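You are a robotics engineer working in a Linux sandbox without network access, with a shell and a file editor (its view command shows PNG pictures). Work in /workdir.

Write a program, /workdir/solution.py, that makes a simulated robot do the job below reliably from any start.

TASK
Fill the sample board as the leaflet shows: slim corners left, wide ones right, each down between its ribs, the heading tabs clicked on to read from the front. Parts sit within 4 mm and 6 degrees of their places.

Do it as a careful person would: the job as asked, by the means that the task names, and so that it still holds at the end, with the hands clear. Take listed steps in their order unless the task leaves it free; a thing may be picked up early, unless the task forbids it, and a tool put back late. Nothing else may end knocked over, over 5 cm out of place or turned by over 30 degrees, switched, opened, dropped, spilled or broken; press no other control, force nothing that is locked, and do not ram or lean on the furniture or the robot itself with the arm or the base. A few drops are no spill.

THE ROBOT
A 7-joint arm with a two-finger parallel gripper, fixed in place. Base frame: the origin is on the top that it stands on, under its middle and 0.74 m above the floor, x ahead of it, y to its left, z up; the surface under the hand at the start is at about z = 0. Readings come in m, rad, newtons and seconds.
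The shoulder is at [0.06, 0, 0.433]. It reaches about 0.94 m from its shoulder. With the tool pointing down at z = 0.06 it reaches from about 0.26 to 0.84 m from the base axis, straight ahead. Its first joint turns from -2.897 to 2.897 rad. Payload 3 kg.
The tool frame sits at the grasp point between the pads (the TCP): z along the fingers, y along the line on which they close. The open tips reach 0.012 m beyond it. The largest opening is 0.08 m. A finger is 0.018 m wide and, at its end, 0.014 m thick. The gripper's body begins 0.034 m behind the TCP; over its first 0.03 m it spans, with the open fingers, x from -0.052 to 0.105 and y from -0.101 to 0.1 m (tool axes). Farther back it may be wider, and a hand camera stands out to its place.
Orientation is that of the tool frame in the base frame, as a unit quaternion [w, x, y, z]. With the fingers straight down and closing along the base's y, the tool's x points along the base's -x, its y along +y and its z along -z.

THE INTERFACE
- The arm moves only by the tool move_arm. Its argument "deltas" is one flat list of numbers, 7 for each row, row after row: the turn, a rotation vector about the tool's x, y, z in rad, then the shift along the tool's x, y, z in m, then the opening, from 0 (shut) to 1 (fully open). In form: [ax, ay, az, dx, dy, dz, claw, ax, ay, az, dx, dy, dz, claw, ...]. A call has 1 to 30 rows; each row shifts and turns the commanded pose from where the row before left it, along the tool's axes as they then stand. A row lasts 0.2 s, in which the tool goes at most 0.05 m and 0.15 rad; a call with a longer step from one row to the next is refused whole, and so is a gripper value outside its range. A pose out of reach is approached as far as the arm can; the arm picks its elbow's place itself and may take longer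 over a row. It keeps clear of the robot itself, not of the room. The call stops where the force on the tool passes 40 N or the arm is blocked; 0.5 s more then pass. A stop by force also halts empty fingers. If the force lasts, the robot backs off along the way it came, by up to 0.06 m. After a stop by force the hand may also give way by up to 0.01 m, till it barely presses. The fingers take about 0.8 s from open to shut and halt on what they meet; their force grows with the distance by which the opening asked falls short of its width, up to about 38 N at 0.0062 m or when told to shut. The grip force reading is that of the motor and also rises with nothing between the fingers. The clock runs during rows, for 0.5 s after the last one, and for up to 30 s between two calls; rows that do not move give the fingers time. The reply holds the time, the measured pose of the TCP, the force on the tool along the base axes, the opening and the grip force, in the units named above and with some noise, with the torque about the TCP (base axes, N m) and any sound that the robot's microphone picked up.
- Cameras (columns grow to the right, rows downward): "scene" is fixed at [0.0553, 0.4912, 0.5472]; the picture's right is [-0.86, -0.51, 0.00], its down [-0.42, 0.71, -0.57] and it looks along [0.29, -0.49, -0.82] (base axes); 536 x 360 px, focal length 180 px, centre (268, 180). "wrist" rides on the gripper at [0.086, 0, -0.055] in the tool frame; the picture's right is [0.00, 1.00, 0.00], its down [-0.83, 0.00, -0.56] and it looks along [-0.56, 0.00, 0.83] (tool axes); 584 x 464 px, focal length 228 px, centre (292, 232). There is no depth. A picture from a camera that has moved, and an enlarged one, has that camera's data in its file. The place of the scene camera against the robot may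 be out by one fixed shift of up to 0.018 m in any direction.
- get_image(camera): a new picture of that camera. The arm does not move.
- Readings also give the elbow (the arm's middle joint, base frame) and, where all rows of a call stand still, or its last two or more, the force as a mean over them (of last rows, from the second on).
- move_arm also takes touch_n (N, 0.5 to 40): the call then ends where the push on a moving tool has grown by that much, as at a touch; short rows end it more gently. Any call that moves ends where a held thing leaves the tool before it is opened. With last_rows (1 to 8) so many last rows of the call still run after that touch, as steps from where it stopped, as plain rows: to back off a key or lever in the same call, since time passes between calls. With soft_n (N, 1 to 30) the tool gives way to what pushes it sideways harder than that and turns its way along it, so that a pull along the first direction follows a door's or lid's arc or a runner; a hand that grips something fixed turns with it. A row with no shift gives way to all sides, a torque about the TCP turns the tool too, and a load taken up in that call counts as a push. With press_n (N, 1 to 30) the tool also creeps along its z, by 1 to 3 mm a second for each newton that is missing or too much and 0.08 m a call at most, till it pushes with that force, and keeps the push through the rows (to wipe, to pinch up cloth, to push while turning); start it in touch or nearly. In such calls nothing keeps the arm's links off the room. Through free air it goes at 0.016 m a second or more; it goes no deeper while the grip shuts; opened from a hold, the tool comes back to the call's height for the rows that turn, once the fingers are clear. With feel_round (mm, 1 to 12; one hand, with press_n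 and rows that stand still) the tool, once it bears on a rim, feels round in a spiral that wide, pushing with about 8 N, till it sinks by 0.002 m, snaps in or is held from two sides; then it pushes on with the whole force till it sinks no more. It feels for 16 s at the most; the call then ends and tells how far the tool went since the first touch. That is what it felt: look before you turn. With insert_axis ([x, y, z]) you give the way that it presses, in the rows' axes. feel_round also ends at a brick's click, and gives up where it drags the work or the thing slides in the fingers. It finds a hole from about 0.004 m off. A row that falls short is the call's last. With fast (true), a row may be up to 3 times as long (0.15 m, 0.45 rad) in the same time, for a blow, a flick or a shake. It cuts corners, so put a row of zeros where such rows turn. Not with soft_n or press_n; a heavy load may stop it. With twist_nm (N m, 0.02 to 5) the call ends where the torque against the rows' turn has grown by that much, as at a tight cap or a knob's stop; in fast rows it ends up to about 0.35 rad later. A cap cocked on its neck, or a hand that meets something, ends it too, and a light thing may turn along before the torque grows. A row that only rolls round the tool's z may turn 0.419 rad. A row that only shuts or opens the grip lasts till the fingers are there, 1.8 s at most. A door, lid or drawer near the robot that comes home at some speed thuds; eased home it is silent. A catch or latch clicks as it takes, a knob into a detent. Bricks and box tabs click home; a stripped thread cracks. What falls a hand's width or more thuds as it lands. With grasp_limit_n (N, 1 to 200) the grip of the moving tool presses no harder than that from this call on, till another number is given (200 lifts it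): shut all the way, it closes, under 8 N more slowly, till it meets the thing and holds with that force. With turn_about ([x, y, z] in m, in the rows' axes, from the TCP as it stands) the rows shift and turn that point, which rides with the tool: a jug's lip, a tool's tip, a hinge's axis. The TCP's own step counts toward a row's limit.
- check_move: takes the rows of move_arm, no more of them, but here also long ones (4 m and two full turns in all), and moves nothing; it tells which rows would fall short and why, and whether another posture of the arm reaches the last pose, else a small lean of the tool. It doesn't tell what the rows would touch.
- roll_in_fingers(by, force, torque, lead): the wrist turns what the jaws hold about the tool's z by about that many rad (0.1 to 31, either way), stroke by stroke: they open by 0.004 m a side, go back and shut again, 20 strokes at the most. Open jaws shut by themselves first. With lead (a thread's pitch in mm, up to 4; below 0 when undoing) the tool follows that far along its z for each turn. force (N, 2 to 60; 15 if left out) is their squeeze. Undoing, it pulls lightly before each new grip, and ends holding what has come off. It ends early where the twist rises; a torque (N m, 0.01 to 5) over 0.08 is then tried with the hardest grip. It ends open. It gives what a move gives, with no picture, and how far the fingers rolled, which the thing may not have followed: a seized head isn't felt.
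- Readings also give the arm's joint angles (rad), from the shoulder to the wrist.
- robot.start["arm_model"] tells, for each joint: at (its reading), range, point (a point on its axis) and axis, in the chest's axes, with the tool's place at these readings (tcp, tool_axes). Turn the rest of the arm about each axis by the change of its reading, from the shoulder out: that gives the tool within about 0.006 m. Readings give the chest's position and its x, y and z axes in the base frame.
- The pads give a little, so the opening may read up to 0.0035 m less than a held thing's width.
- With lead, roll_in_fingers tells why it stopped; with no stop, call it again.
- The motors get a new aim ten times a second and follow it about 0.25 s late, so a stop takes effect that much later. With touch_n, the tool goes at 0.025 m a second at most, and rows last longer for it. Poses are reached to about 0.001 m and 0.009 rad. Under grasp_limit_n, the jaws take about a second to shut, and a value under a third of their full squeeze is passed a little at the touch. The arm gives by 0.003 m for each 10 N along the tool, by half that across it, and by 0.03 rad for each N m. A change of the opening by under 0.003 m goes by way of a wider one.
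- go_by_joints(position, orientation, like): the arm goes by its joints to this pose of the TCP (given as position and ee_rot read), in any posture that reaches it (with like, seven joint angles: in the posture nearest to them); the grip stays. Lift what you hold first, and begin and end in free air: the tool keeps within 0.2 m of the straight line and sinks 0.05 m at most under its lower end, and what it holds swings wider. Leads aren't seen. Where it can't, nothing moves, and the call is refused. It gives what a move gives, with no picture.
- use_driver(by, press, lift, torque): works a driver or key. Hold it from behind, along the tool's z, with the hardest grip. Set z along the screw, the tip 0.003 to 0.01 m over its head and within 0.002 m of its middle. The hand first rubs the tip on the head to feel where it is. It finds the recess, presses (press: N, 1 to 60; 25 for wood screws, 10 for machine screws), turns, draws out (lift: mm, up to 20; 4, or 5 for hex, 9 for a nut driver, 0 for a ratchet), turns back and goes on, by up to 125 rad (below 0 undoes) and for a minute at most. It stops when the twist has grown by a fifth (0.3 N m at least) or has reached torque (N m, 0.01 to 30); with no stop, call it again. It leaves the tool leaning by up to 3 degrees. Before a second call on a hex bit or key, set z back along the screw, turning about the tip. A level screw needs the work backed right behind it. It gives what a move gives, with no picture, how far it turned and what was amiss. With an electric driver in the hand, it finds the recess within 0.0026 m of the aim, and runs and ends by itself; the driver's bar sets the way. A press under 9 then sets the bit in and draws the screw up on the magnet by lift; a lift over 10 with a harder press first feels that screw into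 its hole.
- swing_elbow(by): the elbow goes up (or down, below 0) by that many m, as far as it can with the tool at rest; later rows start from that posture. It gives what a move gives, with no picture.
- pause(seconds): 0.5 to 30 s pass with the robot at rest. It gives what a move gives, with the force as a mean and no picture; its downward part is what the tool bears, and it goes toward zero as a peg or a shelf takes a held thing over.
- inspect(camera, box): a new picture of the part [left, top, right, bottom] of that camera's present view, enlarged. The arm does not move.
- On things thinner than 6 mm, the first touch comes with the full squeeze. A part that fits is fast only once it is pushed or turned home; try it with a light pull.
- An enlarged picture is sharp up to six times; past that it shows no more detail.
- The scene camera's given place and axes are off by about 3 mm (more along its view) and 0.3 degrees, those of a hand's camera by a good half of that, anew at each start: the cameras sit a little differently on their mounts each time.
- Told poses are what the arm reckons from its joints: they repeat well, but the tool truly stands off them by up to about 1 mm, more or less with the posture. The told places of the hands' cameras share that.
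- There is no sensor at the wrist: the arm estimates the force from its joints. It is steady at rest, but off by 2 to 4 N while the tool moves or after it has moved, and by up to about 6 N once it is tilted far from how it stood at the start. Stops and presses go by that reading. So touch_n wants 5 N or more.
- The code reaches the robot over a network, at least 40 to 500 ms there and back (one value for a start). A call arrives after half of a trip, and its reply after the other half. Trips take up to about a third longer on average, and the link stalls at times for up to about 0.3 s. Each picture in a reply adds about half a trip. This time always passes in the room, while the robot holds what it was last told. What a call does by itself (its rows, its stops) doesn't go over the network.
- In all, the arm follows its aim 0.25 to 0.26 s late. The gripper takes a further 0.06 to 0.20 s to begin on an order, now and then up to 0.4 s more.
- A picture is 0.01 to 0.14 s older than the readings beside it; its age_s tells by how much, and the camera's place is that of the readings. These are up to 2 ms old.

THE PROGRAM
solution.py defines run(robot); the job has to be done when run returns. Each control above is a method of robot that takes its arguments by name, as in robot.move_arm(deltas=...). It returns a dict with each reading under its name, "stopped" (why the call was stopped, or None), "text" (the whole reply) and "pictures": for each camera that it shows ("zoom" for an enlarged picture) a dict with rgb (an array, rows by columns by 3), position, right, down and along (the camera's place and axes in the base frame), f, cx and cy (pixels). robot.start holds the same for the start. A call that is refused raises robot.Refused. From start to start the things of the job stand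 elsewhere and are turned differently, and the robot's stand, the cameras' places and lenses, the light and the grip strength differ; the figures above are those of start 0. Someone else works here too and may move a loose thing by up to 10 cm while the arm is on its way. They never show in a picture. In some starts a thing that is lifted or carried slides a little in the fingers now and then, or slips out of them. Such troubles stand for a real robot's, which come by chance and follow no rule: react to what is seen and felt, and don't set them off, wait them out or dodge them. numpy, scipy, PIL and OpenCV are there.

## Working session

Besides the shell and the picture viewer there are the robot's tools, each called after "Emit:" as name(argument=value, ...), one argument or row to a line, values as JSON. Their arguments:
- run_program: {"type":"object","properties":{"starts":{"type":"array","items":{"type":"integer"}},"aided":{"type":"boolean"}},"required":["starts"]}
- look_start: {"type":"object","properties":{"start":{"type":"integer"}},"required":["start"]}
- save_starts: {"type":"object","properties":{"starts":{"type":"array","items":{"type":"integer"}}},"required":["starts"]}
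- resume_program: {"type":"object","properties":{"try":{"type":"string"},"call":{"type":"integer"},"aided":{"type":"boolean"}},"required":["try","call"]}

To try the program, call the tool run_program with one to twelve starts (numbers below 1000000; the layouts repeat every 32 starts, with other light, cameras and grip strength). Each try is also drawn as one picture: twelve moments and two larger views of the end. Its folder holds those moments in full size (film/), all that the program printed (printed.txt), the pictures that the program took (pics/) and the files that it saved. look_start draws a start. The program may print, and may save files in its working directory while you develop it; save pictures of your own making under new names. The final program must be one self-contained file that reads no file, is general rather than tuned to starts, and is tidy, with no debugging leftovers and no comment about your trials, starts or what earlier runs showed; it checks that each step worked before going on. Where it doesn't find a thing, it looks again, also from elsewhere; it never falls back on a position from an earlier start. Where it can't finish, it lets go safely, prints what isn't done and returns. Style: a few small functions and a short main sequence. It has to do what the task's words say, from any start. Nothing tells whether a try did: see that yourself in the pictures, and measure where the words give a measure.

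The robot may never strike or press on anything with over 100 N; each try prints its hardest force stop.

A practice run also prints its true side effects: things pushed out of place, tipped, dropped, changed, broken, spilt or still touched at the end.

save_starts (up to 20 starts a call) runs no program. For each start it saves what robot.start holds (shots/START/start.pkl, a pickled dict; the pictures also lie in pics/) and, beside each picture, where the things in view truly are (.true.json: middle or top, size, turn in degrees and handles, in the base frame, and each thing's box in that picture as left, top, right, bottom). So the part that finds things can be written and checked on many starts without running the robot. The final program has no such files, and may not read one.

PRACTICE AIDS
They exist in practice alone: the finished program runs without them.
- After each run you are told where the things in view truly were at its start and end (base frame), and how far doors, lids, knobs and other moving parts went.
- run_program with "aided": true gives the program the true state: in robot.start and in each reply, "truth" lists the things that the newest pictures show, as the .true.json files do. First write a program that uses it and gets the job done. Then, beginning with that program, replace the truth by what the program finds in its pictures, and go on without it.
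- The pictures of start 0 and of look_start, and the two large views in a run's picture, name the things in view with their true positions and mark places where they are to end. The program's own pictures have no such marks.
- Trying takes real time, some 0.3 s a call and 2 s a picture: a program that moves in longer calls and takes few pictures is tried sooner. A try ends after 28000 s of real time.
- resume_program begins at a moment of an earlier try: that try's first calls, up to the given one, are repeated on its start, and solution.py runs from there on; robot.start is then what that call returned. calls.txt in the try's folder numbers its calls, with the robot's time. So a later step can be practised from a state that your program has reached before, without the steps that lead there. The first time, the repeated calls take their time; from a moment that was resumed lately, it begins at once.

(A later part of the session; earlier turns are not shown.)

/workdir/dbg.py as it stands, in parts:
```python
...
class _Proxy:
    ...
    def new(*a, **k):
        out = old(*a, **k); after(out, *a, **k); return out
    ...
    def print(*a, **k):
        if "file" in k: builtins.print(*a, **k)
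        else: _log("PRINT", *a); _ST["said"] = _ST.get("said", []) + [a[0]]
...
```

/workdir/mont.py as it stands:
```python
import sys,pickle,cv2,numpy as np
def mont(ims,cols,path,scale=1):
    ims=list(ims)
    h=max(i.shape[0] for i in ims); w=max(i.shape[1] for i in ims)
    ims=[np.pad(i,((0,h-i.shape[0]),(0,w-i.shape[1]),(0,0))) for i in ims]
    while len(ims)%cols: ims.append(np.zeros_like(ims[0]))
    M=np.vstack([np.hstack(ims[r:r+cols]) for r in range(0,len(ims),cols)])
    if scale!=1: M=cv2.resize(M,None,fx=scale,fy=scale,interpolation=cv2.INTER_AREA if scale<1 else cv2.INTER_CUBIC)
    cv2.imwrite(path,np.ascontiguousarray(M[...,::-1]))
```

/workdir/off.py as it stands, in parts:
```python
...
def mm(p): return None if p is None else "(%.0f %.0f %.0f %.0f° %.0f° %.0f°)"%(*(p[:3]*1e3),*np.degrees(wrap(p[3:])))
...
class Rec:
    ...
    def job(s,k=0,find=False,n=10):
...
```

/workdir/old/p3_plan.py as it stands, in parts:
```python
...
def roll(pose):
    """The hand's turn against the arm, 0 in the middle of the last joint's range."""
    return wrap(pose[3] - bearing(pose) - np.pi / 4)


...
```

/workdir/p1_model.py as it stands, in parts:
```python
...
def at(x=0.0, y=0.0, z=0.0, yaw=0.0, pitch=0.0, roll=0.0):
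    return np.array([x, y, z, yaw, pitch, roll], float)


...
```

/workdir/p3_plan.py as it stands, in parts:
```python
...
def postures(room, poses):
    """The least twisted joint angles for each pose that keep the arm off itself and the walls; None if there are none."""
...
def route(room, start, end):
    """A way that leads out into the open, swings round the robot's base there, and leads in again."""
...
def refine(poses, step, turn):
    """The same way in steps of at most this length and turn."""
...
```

```bash
cd /workdir && cat p4_act.py
```

```text
# ---------------------------------------------------------------- acting

class Trouble(Exception):
    """A step has not worked."""


class Arm:
    """Moves the hand through poses, always counting from where it was last measured."""

    def __init__(self, robot):
        self.robot, self.opening, self.clicked = robot, 0.08, False
        self.note(robot.start)

    def note(self, reply):
        self.reply, self.width = reply, reply["gripper_width"]
        self.clicked |= "heard: snap" in reply["text"] or "heard: click" in reply["text"]
        tool = np.eye(4)
        tool[:3, :3], tool[:3, 3] = Rotation.from_quat(np.roll(reply["ee_rot"], -1)).as_matrix(), reply["position"]
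        self.hand = tool @ FLIP
        self.pose = pose_of(self.hand)

    def is_at(self, pose, gap=0.008):
        miss = self.pose - pose
        return not self.reply["stopped"] and np.linalg.norm(miss[:3]) < gap and abs(wrap(miss[3])) < 0.06

    def attempt(self, poses, step=0.04, **options):
        """Goes as far along the poses as it can."""
        way = refine([self.pose, *poses], step, 0.125)
        tools = frame(way) @ FLIP
        steps = np.linalg.inv(tools[:-1]) @ tools[1:]
        rows = np.c_[Rotation.from_matrix(steps[:, :3, :3]).as_rotvec(), steps[:, :3, 3], np.full(len(steps), self.opening / 0.08)]
        for first in range(0, len(rows), 30):
            self.note(self.robot.move_arm(deltas=rows[first:first + 30].ravel().tolist(), **options))
            if self.reply["stopped"] or "out of reach" in self.reply["text"]:
                break

    def insist(self, arrived):
        if not arrived:
            raise Trouble((self.reply["stopped"] or "the arm fell short").split(";")[0])

    def go(self, poses, **options):
        self.attempt(poses, **options)
        if not self.reply["stopped"] and not self.is_at(poses[-1], 0.003):  # after a push, the arm has to unbend first
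            self.attempt(poses[-1:], **options)
        self.insist(self.is_at(poses[-1]))

    def hop(self, room, pose):
        """Goes to a pose near by, by the joints: straight moves would wind the elbow out."""
        joints = postures(room, pose[None])
        if joints is None:
            raise Trouble("a pose is out of reach")
        orientation = np.roll(Rotation.from_matrix((frame(pose) @ FLIP)[:3, :3]).as_quat(), 1)
        try:
            self.note(self.robot.go_by_joints(position=pose[:3].tolist(), orientation=orientation.tolist(), like=joints[0].tolist()))
        except self.robot.Refused as refusal:
            raise Trouble("the arm finds no way") from refusal
        self.insist(self.is_at(pose))

    def travel(self, room, end, opening=None):
        """Takes the route to a pose; the fingers take a new opening on the way, in the open."""
        first, *middle, last, _ = route(room, self.pose, end)
        for leg in (refine([self.pose, first], 0.07, 0.6), [*middle, *refine([last, end], 0.07, 0.6)]):
            for pose in leg:
                if np.abs(frame(pose) - self.hand).max() > 0.003:
                    self.hop(room, pose)
            if opening not in (None, self.opening):
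                self.grip(opening)

    def press(self, force, shift=at()):
        """Presses straight down, slowly moving by a shift meanwhile."""
        down = -(self.hand @ FLIP)[2, :3]
        self.attempt(np.linspace(self.pose, self.pose + shift, 5)[1:], step=0.002, press_n=force, insert_axis=down.tolist())

    def feel_for(self, level):
        """Circles outward, pressing down, till the hand sinks to a level; tells whether it did."""
        spiral = [at()] * 2 + [r * at(np.cos(a), np.sin(a)) for r, count in ((0.0017, 6), (0.0034, 12), (0.005, 16))
                               for a in np.arange(count) * 2 * np.pi / count]
        for shift in np.diff(spiral, axis=0):
            if self.pose[2] - level < 0.0018 or self.clicked:
                break
            self.press(10, shift)
        return -0.004 < self.pose[2] - level < 0.0025

    def grip(self, opening):
        self.opening = opening
        self.note(self.robot.move_arm(deltas=[0] * 6 + [opening / 0.08]))

    def is_holding(self):
        return self.opening == 0 and self.width > 0.005

    def release(self):
        if self.is_holding():
            self.grip(min(self.width + 0.009, 0.08))


class Job:
    """What is known of the place, and the steps that are taken in it."""

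    def __init__(self, robot):
        self.arm, self.room, self.pieces = Arm(robot), None, list_pieces()
        self.grey, self.mount, self.barred = None, np.zeros(6), []

    def look(self):
        picture = self.arm.robot.get_image(camera="wrist")["pictures"]["wrist"]
        if self.grey is None:  # the gripper's grey body fills the picture's last rows
            self.grey = np.median(tints(picture["rgb"])[-10:], (0, 1))
        return View(picture, self.arm.hand, self.arm.width, self.grey, self.mount)

    def look_from(self, pose):
        """Looks from a pose, or from as little farther out as the folded arm needs."""
        gaps = (gap for gap in np.arange(0, 0.15, 0.01) if postures(self.room, outward(pose, gap - 0.015)[None]) is not None)
        self.arm.travel(self.room, outward(pose, next(gaps, 0)), 0.08)
        return self.look()

    def find_board(self):
        """Finds the board from above and calibrates the camera on it; gives its pose and the views."""
        for y in (0.05, 0.18, -0.08):
            first = self.look_from(at(0.38, y, 0.34, pitch=0.45))
            board = follow_board(first, self.room.board) if self.room else spot_board(first)
            if board is not None:
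                views = [first] + [self.look_from(compose(board, pose)) for pose in BOARD_VIEWS]
                self.mount, board, misfit = calibrate(views, board)
                if misfit < 0.3:
                    return board, views
        raise Trouble("the board was not found")

    def survey(self, shift=0.0):
        """Finds the board, the room and the loose pieces afresh; once there are none, checks those on the board."""
        board, views = self.find_board()
        views += [self.look_from(compose(board, at(shift) + pose)) for pose in TABLE_VIEWS]
        for view in views:
            view.remount(self.mount)
        self.room = Room(views, board)
        for view in views:
            self.room.blank(view)
        all_in = all(piece.seated for piece in self.pieces)
        for piece in self.pieces:
            piece.goal = compose(board, piece.slot)
            piece.seated = is_seen_home(piece, views) if all_in else piece.seated
        find_pieces(self.pieces, views, self.room)

    def recheck(self, piece, expected):
        """Measures a piece from close by, and sees whether one on the table shows its face."""
        view = self.look()
        piece.pose, score = refit(piece, view, expected, at(0.015, 0.015, 0, 0.2), FLAT)
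        if score < 0.3:
            piece.pose = None
            raise Trouble(f"the {piece.name} is not where it was")
        turned, match = read_tab(piece, piece.pose, [view]) if piece.text else (piece.pose, shows_moulding(piece, view))
        if match > 0.45:
            piece.pose = turned
        elif piece.pose[2] == 0:
            piece.lie = "over"

    def pick(self, piece, grasp):
        """Takes hold of a piece and lifts it; gives False if a close look shows that a new plan is needed."""
        planned, lie = piece.pose, piece.lie
        self.arm.travel(self.room, hover(compose(planned, grasp.pose), planned), grasp.opening)
        self.recheck(piece, planned)
        if apart(piece, piece.pose, planned) > 0.008 or piece.lie != lie:
            return False
        hand = compose(piece.pose, grasp.pose)
        self.arm.attempt([up(hand, 0.02), hand], touch_n=8)
        self.arm.insist(np.linalg.norm((self.arm.pose - hand)[:3]) < (0.003 if planned[2] == 0 else 0.007))
        self.arm.grip(0)
        if not -0.005 < self.arm.width - grasp.width < grasp.opening - grasp.width - 0.006:
            self.arm.grip(grasp.opening)
            raise Trouble(f"the fingers missed the {piece.name}")
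        self.arm.go([hover(hand, piece.pose)], step=0.015)
        return True

    def has_slid(self, piece, grasp):
        """Whether the piece is seen to sit in the fingers otherwise than it was taken."""
        in_hand = np.linalg.inv(frame(grasp.held))
        slide, score = refit(piece, self.look(), at(), at(0.015), at(0.001), lambda shifts: self.arm.hand @ frame(shifts) @ in_hand)
        return score < 0.3 or abs(slide[0]) > 0.0055

    def seat(self, piece, hand):
        """Lowers the hand till the piece is in its slot or clicks onto its pegs; tells whether it went home."""
        self.arm.clicked = False
        self.arm.attempt([up(hand, -0.0005)], step=0.0015, touch_n=8)
        sunk = self.arm.feel_for(hand[2])
        if piece.text and sunk and not self.arm.clicked:
            self.arm.press(25)
        return sunk or self.arm.clicked

    def put(self, piece, grasp, target):
        """Brings the held piece to rest at a target."""
        hand = compose(target, grasp.laid)
        self.arm.travel(self.room, hover(hand, target))
        if target[2] > 0 and self.has_slid(piece, grasp):
            raise Trouble(f"the {piece.name} has slid in the fingers")
        self.arm.attempt([up(hand, 0.011)], touch_n=8)
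        if target is not piece.goal:
            self.arm.attempt([up(hand, 0.0005)], touch_n=8)
        elif not self.seat(piece, hand):
            self.arm.go([hover(hand, target)], step=0.015)
            raise Trouble(f"the {piece.name} does not go into its place")

    def take_back(self, piece, grasp):
        """Brings the held piece to rest where it lay."""
        hand = compose(piece.pose, grasp.pose)
        self.arm.travel(self.room, hover(hand, piece.pose))
        self.arm.attempt([up(hand, 0.0005)], touch_n=8)

    def leave(self, piece, grasp, target):
        """Lets go of a piece and sees how it lies."""
        self.arm.release()
        self.arm.go([hover(self.arm.pose, target)], step=0.015)
        turned = grasp.laid is not grasp.held
        if turned and not piece.text:
            self.arm.go([up(self.arm.pose, 0.03)])
            piece.pose, piece.lie = stood_up(piece, target), "standing"
            return
        piece.seated, piece.lie = target is piece.goal, "up" if turned else piece.lie
        self.recheck(piece, target)
        if piece.seated and apart(piece, piece.pose, target) > 0.0065:
            piece.pose = None  # the board may have crept

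    def move(self, piece, grasp, target):
        """Picks and puts. A pose at which that goes wrong is barred from later plans, unless the piece just fell."""
        aim = compose(piece.pose, grasp.pose)
        try:
            if self.pick(piece, grasp):
                aim = compose(target, grasp.laid)
                self.put(piece, grasp, target)
                self.leave(piece, grasp, target)
        except Trouble as trouble:
            if "left the tool" not in str(trouble):
                self.barred.append(aim)
            if self.arm.is_holding():
                self.take_back(piece, grasp)
            raise

    def wipe(self, first, last, opening):
        """Shifts a piece with a fingertip on its top."""
        self.arm.travel(self.room, up(first, 0.03), opening)
        self.arm.attempt([up(first, 0.01)])
        self.arm.attempt([up(first, -0.008)], step=0.002, touch_n=6)
        for _ in range(3):  # a jolt may stop the stroke
            self.arm.press(8)
            x, y, _, turn = (last - self.arm.pose)[:4]
            self.arm.press(8, at(x, y, 0, wrap(turn)))
            if not self.arm.reply["stopped"]:
                break

    def push_home(self, piece, first, last, opening):
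        """Wipes a piece that lies at or behind its place into it."""
        self.wipe(first, last, opening)
        piece.seated = self.seat(piece, last)
        self.arm.go([up(last, 0.03)], step=0.015)

    def advance(self, piece):
        """Makes the next move for a piece; gives False if there is none."""
        if piece.lie != "up":  # its odd poses are easier to get to from above
            self.arm.travel(self.room, compose(self.room.board, BOARD_VIEWS[0]))
        planner = Planner(self.room, self.pieces, piece, self.arm.pose, self.barred)
        if piece.lie == "standing":
            if way := planner.topple(piece.pose, (1, -1)):
                self.arm.travel(self.room, way[0], 0.052)
                self.arm.go(way[1:], touch_n=12)
                piece.pose = None
            return bool(way)
        if can_be_pushed_home(piece) and (stroke := planner.stroke(piece.goal, (0,))):
            self.push_home(piece, *stroke)
            if piece.seated:
                piece.pose = piece.goal
                return True
        if plan := planner.turn() if piece.lie == "over" else planner.lift():
            self.move(piece, *plan)
        elif plan := planner.drag():
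            self.wipe(*plan)
            self.arm.go([up(self.arm.pose, 0.03)], step=0.015)
            piece.pose = None
        return bool(plan)

    def let_go(self):
        """Sets down whatever the hand may hold, and raises the hand."""
        if self.arm.is_holding():
            self.arm.attempt([up(self.arm.pose, 0.016 - self.arm.pose[2])], touch_n=8)
        self.arm.release()
        self.arm.attempt([up(self.arm.pose, max(0.085 - self.arm.pose[2], 0))], step=0.015)

    def settle(self, piece):
        """Works on a piece till it is in its place, looking round afresh after any trouble."""
        self.barred.clear()
        for _ in range(18):
            try:
                for shift in (0, 0.03, -0.03):
                    if piece.pose is None:
                        self.survey(shift)
                if piece.pose is None or piece.seated:
                    return
                if not self.advance(piece):
                    if not self.barred:
                        return
                    self.barred.clear()
            except Trouble as trouble:
                print(f"Trying again: {trouble}.")
                self.let_go()
                piece.pose = None


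def run(robot):
    job = Job(robot)
    try:
        job.survey()
        for _ in range(3):
            for piece in job.pieces:
                job.settle(piece)
            job.survey()
            if all(piece.seated for piece in job.pieces):
                break
    except Trouble as trouble:
        print(f"Stopped: {trouble}.")
        job.let_go()
    left = [piece.name for piece in job.pieces if not piece.seated]
    print("Not done: " + ", ".join(left) if left else "The board is filled.")
```

```bash
cd /workdir && cat dbg.py && cat off.py && cat t13.py && cat lg.sh ev.sh sl.sh && cat fin.py && ls runs | tail -5 && ls runs/021* | head -30
```

```text
# ======== dev only
import pickle as _pk, time as _t, traceback as _tb
_CAP = 1300
_LOG = open("log.txt", "w"); _REC = []; _ST = {"truth": None, "n": 0, "pic": 0}
def _log(*a): print(f"[{_ST['n']}]", *a, file=_LOG, flush=True)
def _mm(p): return None if p is None else "(%.1f %.1f %.1f %.1f°" % (p[0]*1e3, p[1]*1e3, p[2]*1e3, np.degrees(wrap(p[3]))) + (" %.0f° %.0f°)" % tuple(np.degrees(p[4:])) if np.abs(p[4:]).max() > .008 else ")")
def _true(piece):
    name = piece.colour + " heading tab" if piece.text else piece.name + " sample"
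    for t in _ST["truth"] or []:
        if t["name"] == name:
            a = np.radians(t["yaw"] + 90); c = np.array(t["centre"]); tilt = np.radians(t["tilt"])
            if piece.text: return at(c[0], c[1], c[2] - .007, wrap(a - np.pi / 2), tilt)
            return at(*(c[:2] + np.array([np.cos(a), np.sin(a)]) * (.0467 + .707 * piece.width) / 2), c[2] - .009, wrap(a + .75 * np.pi), tilt)
def _side(out):
    b = bearing(out["position"]); return (np.array(out["elbow"]) - SHOULDER) @ [-np.sin(b), np.cos(b), 0]
class _Proxy:
    def __init__(s, r): s.r = r; s.start = r.start; s.Refused = r.Refused
    def __getattr__(s, k):
        def f(**kw):
            _ST["n"] += 1
            _ST["k"] = k
            if _ST["n"] > _CAP: raise RuntimeError("call cap")
            try: out = getattr(s.r, k)(**kw)
            except s.Refused as e: _log("REFUSED", k, str(e)[:150]); raise
            if "like" in kw and np.abs(np.array(kw["like"]) - out["joint angles"]).max() > .25: _log("POSTURE", np.round(kw["like"], 2), np.round(out["joint angles"], 2))
            if k in ("get_image", "inspect"): _ST["truth"] = out.get("truth"); _ST["pic"] += 1; _ST["last"] = out["pictures"]
            elif k == "check_move":
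                if "every row is in reach" not in out["text"]: _log("  check:", out["text"][:150].replace("\n", " "))
            else:
                extra = [l for l in out["text"].split("\n") if not l.startswith(("clock", "position", "ee_rot", "wrist_force", "ft_torque", "gripper_width", "grip_force", "joint angles", "elbow", "chest", "mean force", "joints allow", "head pan", "hardest press", "stops so far", "stopped in"))]
                _log(" ", k, len(kw.get("deltas", [])) // 7, {a: b for a, b in kw.items() if a not in ("deltas", "insert_axis", "position", "orientation", "like")} or "", np.round(np.array(out["position"]) * 1e3, 1).tolist(), "w%.1f" % (out["gripper_width"] * 1e3), "F", np.round(out["wrist_force"]).tolist(), "q4 %.2f side %.0f t%.0f" % (out["joint angles"][3], _side(out) * 1e3, out["clock"]), (out["stopped"] or "").split(";")[0], " ".join(extra)[:260])
                if "leant" in out["text"] or "thud" in out["text"]: _log("ALERT", " ".join(extra)[:200])
            return out
        return f
def _wrap(owner, name, after):
    old = owner[name] if isinstance(owner, dict) else getattr(owner, name)
    def new(*a, **k):
        out = old(*a, **k); after(out, *a, **k); return out
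    if isinstance(owner, dict): owner[name] = new
    else: setattr(owner, name, new)
_G = globals()
def _a_fit(out, *a): _ST["score"] = out[1]; _ST["fit"] = out[0]
_wrap(_G, "fit", _a_fit)
def _a_refit(out, piece, view, start, spread, steps, place=frame):
    M = place(_ST["fit"][None])[0]; e = pose_of(M); T = _true(piece)
    _log("refit" if place is frame else "held ", piece.name, "pic", _ST["pic"], "score %.2f" % _ST["score"], "moved", _mm(_ST["fit"] - start), "err", None if T is None else _mm(e - T), "true-goal", None if T is None or piece.goal is None or np.linalg.norm(T[:2] - piece.goal[:2]) > .06 else _mm(T - piece.goal))
    _REC.append(dict(kind="refit", pic=_ST["pic"], piece=piece.name, start=start, fit=_ST["fit"], M=M, M0=place(start[None])[0], true=T, held=place is not frame, score=_ST["score"]))
_wrap(_G, "refit", _a_refit)
def _a_look(out, job): _REC.append(dict(kind="look", pic=_ST["pic"], picture=_ST["last"]["wrist"], hand=job.arm.hand, width=job.arm.width, truth=_ST["truth"]))
_wrap(Job, "look", _a_look)
for _n in ("lift", "turn"): _wrap(Planner, _n, lambda out, pl: _log("CHOOSE", pl.piece.name, pl.piece.lie, "at", _mm(pl.piece.pose), *(("grasp", _mm(out[0].pose), "w", out[0].width, "to", "goal" if out[1] is pl.piece.goal else _mm(out[1])) if out else ("NO WAY",))))
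_wrap(Planner, "stroke", lambda out, pl, *a: _log("CHOOSE stroke", pl.piece.name, "at", _mm(pl.piece.pose), *((_mm(out[0]), _mm(out[1]), out[2]) if out else ("NO WAY",))))
_wrap(Job, "seat", lambda out, job, p, hand: _log("SEAT", p.name, out, _mm(job.arm.pose - hand), job.arm.clicked))
def _a_find(out, job, *a, **k):
    _ST["job"] = job
    _REC.append(dict(kind="survey", pic=_ST["pic"], mount=job.mount, board=job.room.board, poses=[p.pose for p in job.pieces], seated=[p.seated for p in job.pieces]))
    _log("FOUND", "; ".join(f"{p.name[:-7] if not p.text else p.name}:{'=' if p.seated else _mm(p.pose)}{'' if p.lie == 'up' else p.lie}" for p in job.pieces))
_wrap(Job, "survey", _a_find)
_wrap(_G, "calibrate", lambda out, *a: _log("CAL", np.round(out[0] * 1e3, 1), _mm(out[1]), round(out[2], 3)))
_wrap(Arm, "hop", lambda out, arm, room, pose: None if "go_by_joints" == _ST.get("k") else _log("  ROWS instead of joints", _ST.get("refused"))) 
_wrap(Planner, "topple", lambda out, pl, pose, sides: pose is pl.piece.pose and _log("CHOOSE topple", pl.piece.name, "at", _mm(pl.piece.pose), *((_mm(out[1]), _mm(out[2])) if out else ("NO WAY",))))
_wrap(Job, "recheck", lambda out, job, p, e: p.lie == "up" or _log("LIE", p.name, p.lie))
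_run = run
def run(robot):
    global print
    import builtins
    def print(*a, **k):
        if "file" in k: builtins.print(*a, **k)
        else: _log("PRINT", *a); _ST["said"] = _ST.get("said", []) + [a[0]]
    t0 = _t.process_time()
    try: _run(_Proxy(robot))
    except Exception: _log(_tb.format_exc()); print(_tb.format_exc()[-400:])
    _log("cpu", _t.process_time() - t0)
    builtins.print(len(_ST.get("said", [])), "prints; last:", _ST.get("said", [""])[-1])
    job = _ST.get("job")
    if job: _pk.dump(dict(rec=_REC, grey=job.grey, mount=job.mount, board=job.room.board), open("rec.pkl", "wb"))
import pickle,glob,numpy as np,cv2,time,sys
from mont import mont
for f in sorted(glob.glob('p[0-9]_*.py')): exec(compile(open(f).read(),f,'exec'))
np.set_printoptions(suppress=True,linewidth=200)
def mm(p): return None if p is None else "(%.0f %.0f %.0f %.0f° %.0f° %.0f°)"%(*(p[:3]*1e3),*np.degrees(wrap(p[3:])))
def draw(im,view,piece,M,col=(0,255,0),k=1):
    P=carry(M,piece.outline[:,:3]); cv2.polylines(im,[np.int32(((view.pixels(P)+.5)*k-.5)*16)],True,col,1,cv2.LINE_AA,4)
SHOW=np.array([(220,190,130),(120,170,170),(0,0,0),(255,255,255),(255,230,0),(110,50,20),(255,0,0),(0,200,0),(0,0,255),(255,120,0)],np.uint8)
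def labim(v): return (SHOW[v.label]*(.5+.5*v.clear[...,None])+np.array([60,0,60])*(1-v.clear[...,None])).astype(np.uint8)
class Rec:
    def __init__(s,run,start):
        D=pickle.load(open(f'runs/{run:03d}_start{start}/rec.pkl','rb')); s.D=D
        s.looks={r['pic']:r for r in D['rec'] if r['kind']=='look'}; s.fits={r['pic']:r for r in D['rec'] if r['kind']=='refit'}
        s.surveys=[r for r in D['rec'] if r['kind']=='survey']
    def mount(s,i): return ([r for r in s.surveys if r['pic']<i] or s.surveys)[-1 if i>s.surveys[0]['pic'] else 0]['mount']
    def view(s,i,mount=None): L=s.looks[i]; return View(L['picture'],L['hand'],L['width'],s.D['grey'],s.mount(i) if mount is None else mount)
    def rgb(s,i): return s.looks[i]['picture']['rgb']
    def job(s,k=0,find=False,n=10):
        S=s.surveys[k]; job=Job.__new__(Job); job.mount=S['mount']; job.ids=list(range(S['pic']-n+1,S['pic']+1)); job.views=V=[s.view(i,S['mount']) for i in job.ids]
        job.room=Room(V,S['board']); job.pieces=list_pieces()
        for v in V: job.room.blank(v)
        for p,q,t in zip(job.pieces,S['poses'],S.get('seated',[0]*18)): p.goal=compose(S['board'],p.slot); p.pose=q; p.seated=t
        if find:
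            find_pieces(job.pieces,V,job.room)
        class FakeArm:
            pose=at(.4,0,.1,0,.3); barred=[]
            def reaches(s,p): return True
        job.arm=FakeArm(); return job
    def crop(s,i,k=2,half=100,lab=False):
        v=s.view(i); F=s.fits[i]; p={p.name:p for p in list_pieces()}[F['piece']]
        im=cv2.resize(labim(v) if lab else s.rgb(i),None,fx=k,fy=k,interpolation=cv2.INTER_CUBIC)
        if F['true'] is not None: draw(im,v,p,frame(F['true']*(1,1,1,1,0,0)),(0,255,0),k)
        draw(im,v,p,F['M'],(255,0,255),k)
        c=np.int32(v.pixels(carry(F['M0'],np.array([[.028,.028,.01]] if not p.text else [[0,0,.01]])))[0]*k); h=half*k
        return cv2.copyMakeBorder(im,h,h,h,h,cv2.BORDER_CONSTANT)[c[1]:c[1]+2*h,c[0]:c[0]+2*h]
    def overlay(s,job,j,k=1,lab=False):
        v=job.views[j]; im=cv2.resize(labim(v) if lab else s.rgb(job.ids[j]),None,fx=k,fy=k,interpolation=cv2.INTER_CUBIC)
        for p in job.pieces:
            if p.pose is not None: draw(im,v,p,frame(p.pose),(255,0,255),k)
        return im
def why(room,heights,poses,opening,load=np.zeros((0,3))):
    way=refine(poses,.02,.2)
    for i,pose in list(enumerate(way))[::-1]:
        for n,pts in [(f'hand{k}',lattice(b,.02)) for k,b in enumerate(HAND)]+[(f'fing{k}',lattice(b,.006)) for k,b in enumerate(fingers(opening))]+[('load',load)]:
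            P=carry(frame(pose),pts)
            if not is_free(room,heights,P):
                k=(P[:,2]-room.under(P,heights)).argmin(); return f'{n} {i}/{len(way)} '+(f'{P[k].round(3)} h={room.under(P,heights)[k]:.3f}' if P[k,2]<room.under(P,heights)[k] else 'plate')
    J=postures(room,way)
    if J is None:
        for pose in way[::-1]:
            if postures(room,pose[None]) is None:
                if postures(None,pose[None]) is not None: return f'walls at {mm(pose)}'
                q=solve_arm(pose[None])[0][0]; ok=np.isfinite(q).all(-1)&(np.abs(q[:,4])<1.7)
                if not ok.any(): return f'no ik {mm(pose)}'
                q=q[ok]; ex=np.maximum(JOINT_RANGE[:,0]-q,q-JOINT_RANGE[:,1]); b=ex.max(1).argmin()
                return f'joint {ex[b].argmax()+1} {q[b].round(2)} at {mm(pose)}'
    if np.abs(np.diff(J[:,3:],axis=0)).max()>=.7: return 'jump'
    return 'ok'
def explain(job,p,target,sl=slice(0,30)):
    room=job.room; H=height_map(room,job.pieces); O=height_map(room,[q for q in job.pieces if q is not p])
    for g in list_grasps(p)[sl]:
        h=compose(p.pose,g.pose); a=why(room,H,route(room,job.arm.pose,hover(h,p.pose))+[h],g.opening)
        h2=compose(target,g.held); trip=[hover(h,p.pose)]+route(room,hover(h,p.pose),hover(h2,target))+[h2]
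        print('     ',mm(g.pose),a,'|',why(room,O,trip,g.opening,local(g.held,rim_points(p))))
# which ending does each front slot have, over all layouts (bare room, board only)
from off import *
from truth import truth
class Bare(Room):
    def __init__(s,board):
        s.board=board; s.axes=at(yaw=board[3]); s.back=s.foot=2; s.left=2; s.right=-2; s.sides=(5,6); s.bare=s.draw_heights()
def board_of(s):
    t=truth(s)['sample board']; c=t['centre']; yaw=np.radians(t['yaw']+90)
    return at(c[0],c[1],0,wrap(yaw+np.pi*(np.cos(yaw-bearing(c))<0)))
def test(board):
    room=Bare(board); pieces=list_pieces(); out=[]
    for p in pieces: p.goal=compose(board,p.slot)
    for p in pieces:
        P=Planner(room,pieces,p,at(.4,0,.1,0,.3),[])
        e=next(((g,T) for g,T in P.endings() if P.can_hold(g,T,g.laid)),None)
        if e is None: out.append(p.name+' NONE')
        elif e[1] is not p.goal:
            p.pose=e[1]; st=Planner(room,pieces,p,at(.4,0,.1,0,.3),[]).stroke(p.goal,(0,))
            out.append('%s %.0f p%.2f%s'%(p.name[:-7],np.linalg.norm((e[1]-p.goal)[:2])*1e3,e[0].pose[4],'' if st else ' NOSTROKE'))
        p.pose=p.goal
    return out
if __name__=='__main__':
  for s in range(32):
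    b=board_of(s); print(s,mm(b),test(b),flush=True)
#!/bin/bash
# lg.sh RUN START : the events of a try
grep -E "PRINT|ALERT|NO WAY|stroke|SEAT.*(corner|tab) False|CAL|cpu|Traceback|Error|stopped|blocked|40 N" runs/$(printf %03d $1)_start$2/log.txt | sed -E 's/CAL \[[^]]*\]/CAL/' | cut -c1-${3:-170}
#!/bin/bash
# ev.sh RUN START NAME-REGEX : what happened to some pieces
grep -E "PRINT|ALERT|CHOOSE|LIE|refit [^b]|Traceback|Error|blocked|40 N|SEAT" runs/$(printf %03d $1)_start$2/log.txt | sed -E 's/ corner//; s/ true-goal.*//; s/([(  -][0-9]+)\.[0-9]( |°|\))/\1\2/g; s/CHOOSE //; s/ moved \([^)]*\)//; s/ w 0 / /' | cut -c1-${3:-130}
#!/bin/bash
# sl.sh RUN START FROM TO : part of a log
awk -v a=$3 -v b=$4 '{n=substr($1,2)+0; if(n>=a&&n<=b)print}' runs/$(printf %03d $1)_start$2/log.txt | sed -E "s/\{'position.*\]\} /{} /; s/ +/ /g" | cut -c1-${5:-200}
from off import *
# fin.py RUN STARTS : the board seen from above at the end, front at the bottom
run=int(sys.argv[1]); ims=[]
for s in sys.argv[2:]:
    R=Rec(run,int(s)); S=R.surveys[-1]; i=S['pic']-9+1
    v=R.view(i,S['mount']); g=floor_grid(compose(S['board'],at(z=.027)),.175,.001)[::-1,::-1]
    im=np.ascontiguousarray(v.read(R.rgb(i),g)); cv2.putText(im,s,(2,345),0,.5,(255,255,0),1); ims.append(im)
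mont(ims,4,'v/a.png')
021_start22
021_start23
021_start26
021_start29
021_start5
runs/021_start10:
calls.txt
film
film.png
log.txt
pics
printed.txt
rec.pkl
solution.py

runs/021_start22:
calls.txt
film
film.png
log.txt
pics
printed.txt
rec.pkl
solution.py

runs/021_start23:
calls.txt
film
film.png
log.txt
pics
printed.txt
rec.pkl
solution.py
```

```bash
cd /workdir && ./sl.sh 21 22 745 800 220; ls runs/021_start22/film; cat runs/021_start22/printed.txt | head
```

```text
[745] move_arm 3 [561.2, -110.2, 56.8] w67.6 F [0.0, 0.0, -1.0] q4 2.24 side -2 t1196 
[746] go_by_joints 0 [506.3, -87.6, 56.7] w67.6 F [0.0, -1.0, -2.0] q4 2.43 side -2 t1197 
[747] go_by_joints 0 [451.0, -65.1, 57.1] w67.6 F [0.0, -2.0, -1.0] q4 2.60 side -1 t1199 
[748] go_by_joints 0 [450.8, 59.9, 56.9] w67.6 F [0.0, 0.0, -2.0] q4 2.61 side 0 t1200 
[749] go_by_joints 0 [449.6, 201.7, 56.9] w67.6 F [-0.0, 0.0, -2.0] q4 2.48 side -2 t1202 
[750] go_by_joints 0 [437.5, 378.8, 56.6] w67.6 F [0.0, 0.0, -1.0] q4 2.16 side -2 t1204 
[751] go_by_joints 0 [437.7, 378.6, 56.8] w67.6 F [0.0, 0.0, -0.0] q4 2.16 side -2 t1205 
[752] held slim tab pic 117 score 0.99 moved (-1.2 0.0 0.0 0.0°) err None true-goal None
[753] move_arm 1 {'touch_n': 8} [437.9, 377.5, 40.5] w67.6 F [-0.0, 0.0, -0.0] q4 2.14 side -1 t1207 
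[754] move_arm 9 {'touch_n': 8} [437.1, 377.8, 29.5] w67.6 F [-0.0, -2.0, 4.0] q4 2.13 side -0 t1210 heard: snap
[754] SEAT slim tab True (-0.6 -0.4 0.5 -0.2°) True
[755] move_arm 1 [437.1, 377.8, 29.5] w76.6 F [1.0, 1.0, -0.0] q4 2.13 side -2 t1211 
[756] move_arm 2 [437.1, 378.5, 56.4] w76.6 F [0.0, 0.0, -1.0] q4 2.17 side -1 t1212 
[757] refit slim tab pic 118 score 0.89 moved (-1.5 0.0 0.0 0.9°) err None true-goal None
[757] CHOOSE medium tab up at (663.0 585.4 0.0 -12.8°) NO WAY
[757] CHOOSE stroke medium tab at (663.0 585.4 0.0 -12.8°) (610.9 588.5 27.1 -87.8° 17° -0°) (530.9 588.3 27.1 -87.8° 17° -0°) 0.08
[758] move_arm 1 [437.2, 378.6, 56.2] w79.6 F [0.0, 0.0, -1.0] q4 2.17 side -1 t1216 
[759] go_by_joints 0 [450.1, 477.7, 56.4] w79.6 F [0.0, 0.0, -1.0] q4 1.83 side -25 t1218 
[760] go_by_joints 0 [450.1, 588.0, 57.6] w79.6 F [1.0, -1.0, -1.0] q4 1.48 side -34 t1220 
[761] go_by_joints 0 [503.3, 587.6, 56.2] w79.6 F [0.0, 0.0, -2.0] q4 1.35 side -32 t1221 
[762] go_by_joints 0 [557.3, 588.0, 56.9] w79.6 F [0.0, 0.0, -0.0] q4 1.15 side -20 t1222 
[763] go_by_joints 0 [610.6, 588.6, 57.1] w79.6 F [1.0, -1.0, -1.0] q4 0.83 side 6 t1224 
[764] move_arm 1 [611.0, 588.6, 37.5] w79.6 F [1.0, 0.0, -1.0] q4 0.75 side 3 t1225 
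[765] move_arm 10 {'touch_n': 6} [611.8, 588.7, 27.4] w79.6 F [0.0, -0.0, 0.0] q4 0.67 side -0 t1227 stopped in row 7: the force on the tool changed by as much as was asked 
[766] move_arm 4 {'press_n': 8} [612.1, 589.6, 26.9] w79.2 F [-1.0, -3.0, 8.0] q4 0.67 side 1 t1229 
[767] move_arm 30 {'press_n': 8} [560.6, 586.8, 26.5] w80.0 F [3.0, -1.0, 8.0] q4 1.12 side 17 t1236 
[768] move_arm 14 {'press_n': 8} [534.8, 586.0, 26.7] w80.0 F [4.0, -1.0, 8.0] q4 1.25 side 18 t1239 
[769] move_arm 3 [532.0, 584.9, 50.6] w79.6 F [0.0, -2.0, -2.0] q4 1.31 side 18 t1241 
[770] move_arm 1 [535.5, 586.4, 56.8] w79.6 F [1.0, -2.0, -2.0] q4 1.31 side 20 t1242 
[771] go_by_joints 0 [492.9, 586.2, 56.7] w79.6 F [-0.0, -1.0, -1.0] q4 1.50 side -77 t1250 
[772] go_by_joints 0 [449.5, 586.5, 56.9] w79.6 F [2.0, -2.0, 1.0] q4 1.66 side -24 t1252 
[773] go_by_joints 0 [450.0, 447.5, 113.4] w79.6 F [0.0, -1.0, -0.0] q4 2.19 side 56 t1254 
[774] go_by_joints 0 [450.4, 320.0, 169.9] w79.6 F [0.0, -0.0, -2.0] q4 2.38 side 17 t1257 
[775] go_by_joints 0 [450.0, 211.0, 227.6] w79.6 F [-1.0, 1.0, -2.0] q4 2.47 side 11 t1258 
[776] go_by_joints 0 [429.8, 122.9, 283.3] w79.6 F [0.0, -0.0, -3.0] q4 2.48 side 7 t1260 
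[777] go_by_joints 0 [406.1, 53.2, 340.3] w79.6 F [2.0, 1.0, -1.0] q4 2.50 side 2 t1262 
[778] go_by_joints 0 [380.0, 49.8, 339.6] w79.6 F [2.0, 1.0, -1.0] q4 2.58 side 4 t1263 
[779] refit board pic 119 score 0.23 moved (-2.0 3.0 0.0 0.0°) err None true-goal None
[780] go_by_joints 0 [405.9, 53.4, 339.5] w79.6 F [1.0, 0.0, -3.0] q4 2.50 side 2 t1265 
[781] go_by_joints 0 [374.3, 161.7, 310.3] w79.6 F [0.0, 2.0, -2.0] q4 2.55 side -1 t1266 
[782] go_by_joints 0 [335.2, 282.0, 279.7] w79.6 F [1.0, 0.0, -2.0] q4 2.50 side -5 t1268 
[783] go_by_joints 0 [335.5, 281.6, 279.9] w79.6 F [1.0, 0.0, -2.0] q4 2.50 side -4 t1269 
[785] go_by_joints 0 [325.8, 282.9, 259.9] w79.6 F [2.0, 1.0, -1.0] q4 2.66 side -9 t1272 
[786] go_by_joints 0 [315.6, 283.9, 239.7] w79.6 F [0.0, 0.0, -1.0] q4 2.78 side -3 t1273 
[787] go_by_joints 0 [315.7, 283.7, 239.5] w79.6 F [1.0, 0.0, -0.0] q4 2.78 side -3 t1275 
[789] go_by_joints 0 [315.8, 283.8, 239.5] w79.6 F [1.0, 0.0, -0.0] q4 2.78 side -3 t1276 
[790] go_by_joints 0 [325.9, 228.1, 109.9] w79.6 F [1.0, -1.0, -1.0] q4 2.80 side -109 t1279 
[791] go_by_joints 0 [298.5, 205.5, 110.0] w79.6 F [2.0, 1.0, -1.0] q4 2.89 side -119 t1280 
[793] go_by_joints 0 [325.2, 228.8, 110.4] w79.6 F [0.0, 0.0, -1.0] q4 2.80 side -113 t1282 
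[794] go_by_joints 0 [323.7, 293.0, 109.8] w79.6 F [1.0, -0.0, -2.0] q4 2.57 side -18 t1284 
[795] go_by_joints 0 [313.5, 364.1, 110.3] w79.6 F [2.0, 1.0, -2.0] q4 2.37 side -8 t1286 
[796] go_by_joints 0 [313.5, 364.1, 110.2] w79.6 F [2.0, 1.0, -2.0] q4 2.37 side -8 t1287 
[798] go_by_joints 0 [286.2, 286.4, 240.2] w79.6 F [1.0, 0.0, -1.0] q4 2.58 side 6 t1289 
[799] go_by_joints 0 [286.2, 286.6, 240.0] w79.6 F [1.0, 0.0, -1.0] q4 2.58 side 6 t1290 
[800] CAL [ 1.7 -0.7 0. -0.7 -1.2 -0.3] (287.7 284.0 0.0 -5.2°) 0.096
00_0s.png
01_45s.png
02_120s.png
03_187s.png
04_293s.png
05_451s.png
06_730s.png
07_899s.png
08_1108s.png
09_1363s.png
10_1675s.png
11_1990s.png
6 prints; last: ot.go_by_joints(position=pose[:3].tolist(), orientation=orientation.tolist(), like=joints[0].tolist()))
              ~~~~~~~~~~~~~~~~~~~~~~~^^^^^^^^^^^^^^^^^^^^^^^^^^^^^^^^^^^^^^^^^^^^^^^^^^^^^^^^^^^^^^^^^^^^^^^^^^^^^^^^^^^^^^^
  File "solution.py", line 1159, in f
    if _ST["n"] > _CAP: raise RuntimeError("call cap")
                        ^^^^^^^^^^^^^^^^^^^^^^^^^^^^^^
RuntimeError: call cap
```

View /workdir/runs/021_start22/film.png

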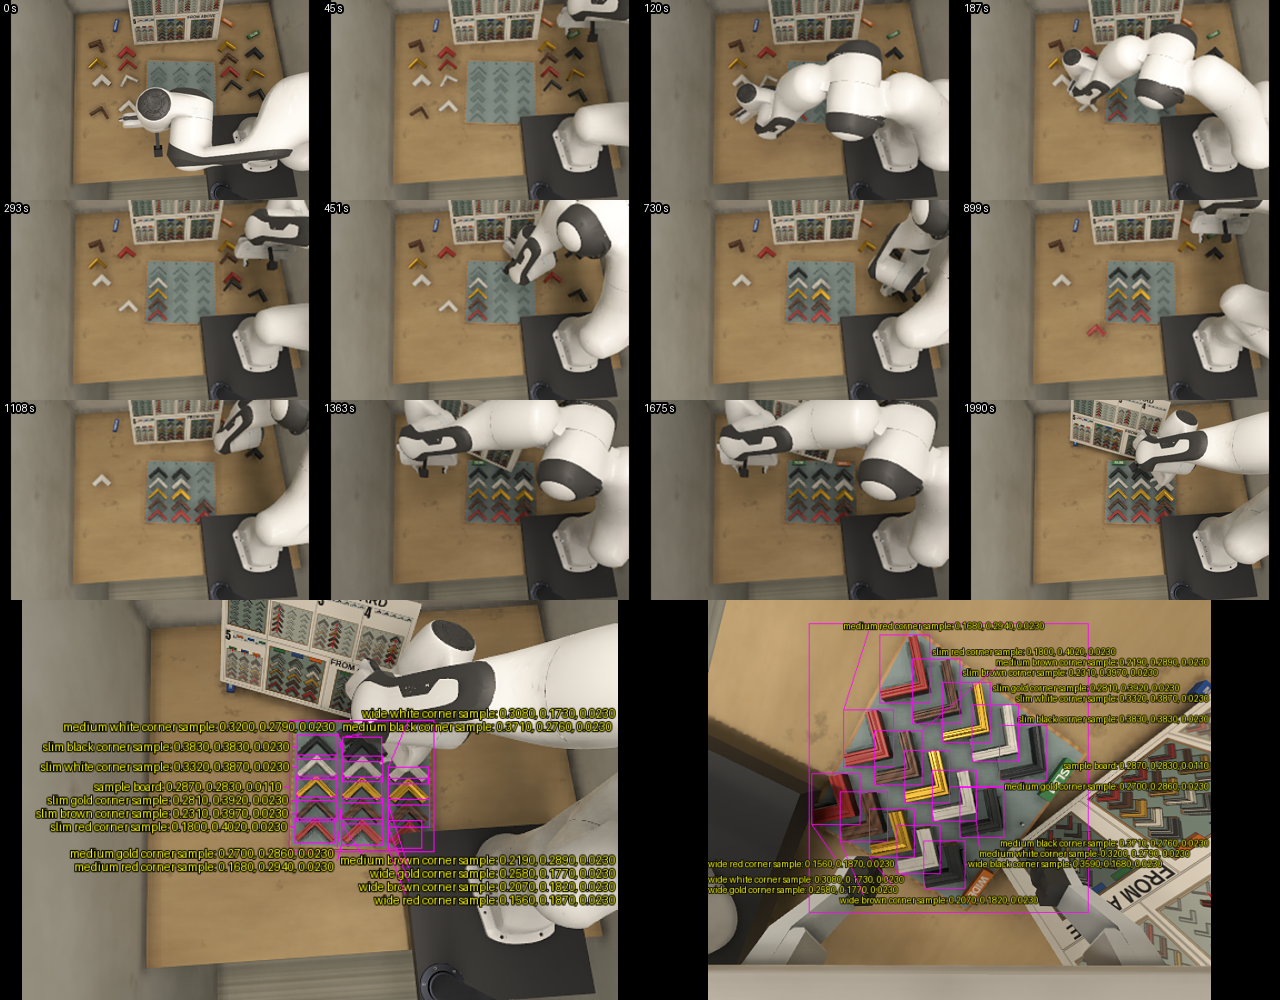

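```bash
cd /workdir && sed -n '755,780p' runs/021_start22/calls.txt | cut -c1-330; ls runs/021_start22/pics | head -5; ls runs/021_start22/pics | wc -l
```

```text
755 1211.3 s move_arm
756 1212.5 s move_arm
757 1212.8 s get_image
758 1216.5 s move_arm
759 1218.2 s go_by_joints
760 1219.8 s go_by_joints
761 1221.0 s go_by_joints
762 1222.3 s go_by_joints
763 1223.8 s go_by_joints
764 1224.9 s move_arm
765 1227.2 s move_arm
766 1228.8 s move_arm
767 1235.6 s move_arm
768 1239.3 s move_arm
769 1240.6 s move_arm
770 1241.6 s move_arm
771 1250.0 s go_by_joints
772 1251.5 s go_by_joints
773 1254.0 s go_by_joints
774 1256.8 s go_by_joints
775 1258.3 s go_by_joints
776 1260.2 s go_by_joints
777 1261.8 s go_by_joints
778 1262.9 s go_by_joints
779 1263.2 s get_image
780 1265.0 s go_by_joints
000_scene.json
000_scene.png
000_wrist.json
000_wrist.png
006_wrist.json
452
```

```bash
cd /workdir && cat > t31.py <<'E'
from off import *
R=Rec(21,22); k=max(i for i,S in enumerate(R.surveys) if S['pic']<118); job=R.job(k); room=job.room
print(room.left,room.right,room.back,room.foot,room.sides,mm(room.axes))
p=at(.5355,.5864,.0568,np.radians(-87.8),np.radians(17))
first,*middle,last,_=route(room,p,at(.38,.05,.34,0,.45))
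for q in list(refine([p,first],.07,.6))+middle:
    J=postures(room,q[None]); print(mm(q),None if J is None else J[0].round(2))
E
python t31.py
```

```text
0.7957047922084235 -0.2259544540201772 0.7476287385742489 0.550786756954125 (np.float64(0.07399840153934541), np.float64(0.4947605772183162)) (0 0 0 0° 0° 0°)
(536 586 57 -88° 17° 0°) [ 0.92  1.15 -0.05  1.3   0.51  0.51  2.01]
(493 586 57 -96° 17° 0°) [ 0.63  1.11  0.32  1.5  -0.28  0.34 -3.61]
(450 586 57 -104° 17° 0°) [ 0.87  1.01  0.12  1.65  0.06  0.21 -3.61]
(450 447 113 -155° 19° 0°) [ 1.13  0.69 -0.25  2.18 -0.06 -0.   -2.56]
(450 320 170 154° 21° 0°) [ 0.86  0.37 -0.17  2.38 -0.84  0.36 -1.19]
(450 211 227 102° 22° 0°) [ 0.6   0.15 -0.02  2.47 -0.54  0.75 -0.76]
(429 123 283 51° 24° 0°) [-0.05 -0.03  0.45  2.48 -0.21  1.07 -0.36]
```

```bash
cd /workdir && cp solution.py old/solution_021.py && cat > solution.py <<'E'
import numpy as np
from PIL import Image
from scipy.spatial.transform import Rotation
def shot(robot, n):
    Image.fromarray(np.uint8(robot.get_image(camera="scene")["pictures"]["scene"]["rgb"])).save(n)
def run(robot):
    print(robot.start["joint angles"])
    shot(robot, "a0.png")
    R = Rotation.from_euler("ZYX", [np.radians(-96), np.radians(17), 0]).as_matrix() @ np.diag([-1, 1, -1.])
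    out = robot.go_by_joints(position=[.493, .586, .057], orientation=np.roll(Rotation.from_matrix(R).as_quat(), 1).tolist(), like=[0.63, 1.11, 0.32, 1.5, -0.28, 0.34, -3.61])
    print(out["text"])
    shot(robot, "a1.png")
E
ls runs | tail -3
```

```text
021_start26
021_start29
021_start5
```

Emit:
resume_program(
  try="021_start22",
  call=770,
)

```text
start 22: the program ran to its end; ended at 1251 s after 3 calls; force stops 0; side effects: none; picture: runs/022_start22/film.png
truly, at the start (base frame, m): sample board middle [0.287, 0.283, 0.011], turned -95.0 degrees; slim black corner sample middle [0.302, 0.034, 0.009], turned -89.0 degrees; slim white corner sample middle [0.363, 0.533, 0.009], turned -75.0 degrees; slim gold corner sample middle [0.352, -0.081, 0.009], turned -81.0 degrees; slim brown corner sample middle [0.215, 0.668, 0.009], turned -106.0 degrees; slim red corner sample middle [0.442, 0.533, 0.009], turned -87.0 degrees; medium black corner sample middle [0.249, -0.086, 0.009], turned -114.0 degrees; medium white corner sample middle [0.233, 0.534, 0.009], turned -95.0 degrees; medium gold corner sample middle [0.461, 0.679, 0.009], turned -91.0 degrees; medium brown corner sample middle [0.441, 0.034, 0.009], turned -89.0 degrees; medium red corner sample middle [0.371, 0.037, 0.009], turned -94.0 degrees; wide black corner sample middle [0.461, -0.099, 0.009], turned -101.0 degrees; wide white corner sample middle [0.369, 0.658, 0.009], turned -92.0 degrees; wide gold corner sample middle [0.509, 0.033, 0.009], turned -87.0 degrees; wide brown corner sample middle [0.558, 0.677, 0.009], turned -117.0 degrees; wide red corner sample middle [0.509, 0.534, 0.009], turned -89.0 degrees
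truly, at the end (base frame, m): sample board middle [0.287, 0.283, 0.011], turned -95.0 degrees; slim black corner sample middle [0.384, 0.383, 0.023], turned -95.0 degrees; slim white corner sample middle [0.332, 0.387, 0.023], turned -95.0 degrees; slim gold corner sample middle [0.282, 0.392, 0.023], turned -96.0 degrees; slim brown corner sample middle [0.232, 0.397, 0.023], turned -95.0 degrees; slim red corner sample middle [0.18, 0.402, 0.023], turned -96.0 degrees; medium black corner sample middle [0.369, 0.281, 0.027], turned -93.0 degrees; medium white corner sample middle [0.321, 0.279, 0.023], turned -95.0 degrees; medium gold corner sample middle [0.27, 0.286, 0.023], turned -95.0 degrees; medium brown corner sample middle [0.22, 0.289, 0.023], turned -96.0 degrees; medium red corner sample middle [0.169, 0.294, 0.023], turned -95.0 degrees; wide black corner sample middle [0.359, 0.168, 0.023], turned -95.0 degrees; wide white corner sample middle [0.309, 0.172, 0.023], turned -95.0 degrees; wide gold corner sample middle [0.258, 0.177, 0.023], turned -95.0 degrees; wide brown corner sample middle [0.207, 0.182, 0.023], turned -96.0 degrees; wide red corner sample middle [0.156, 0.187, 0.023], turned -95.0 degrees
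[0.986, 1.152, -0.136, 1.307, 0.635, 0.518, 1.948]
clock: 1250.6
position: [0.4928, 0.5854, 0.0568]
ee_rot: [-0.099, 0.734, 0.663, 0.11]
wrist_force: [0.4, -0.8, -0.8]
ft_torque: [0.24, 0.13, 0.03]
gripper_width: 0.0796
grip_force: 0.1
joint angles: [0.593, 1.119, 0.358, 1.501, -0.361, 0.346, -3.56]
elbow: [0.3071, 0.2018, 0.5021]
chest position: [-0.0, 0.0001, 0.433]
chest axes: [[1.0, 0.0, 0.0], [0.0, 1.0, 0.0], [0.0, 0.0, 1.0]]
```

```bash
cd /workdir && python -c "
from PIL import Image
a=[Image.open(f'runs/022_start22/a{i}.png') for i in (0,1)]
m=Image.new('RGB',(a[0].width*2,a[0].height)); m.paste(a[0],(0,0)); m.paste(a[1],(a[0].width,0)); m.save('v/a.png')"
```

```text
(no output)
```

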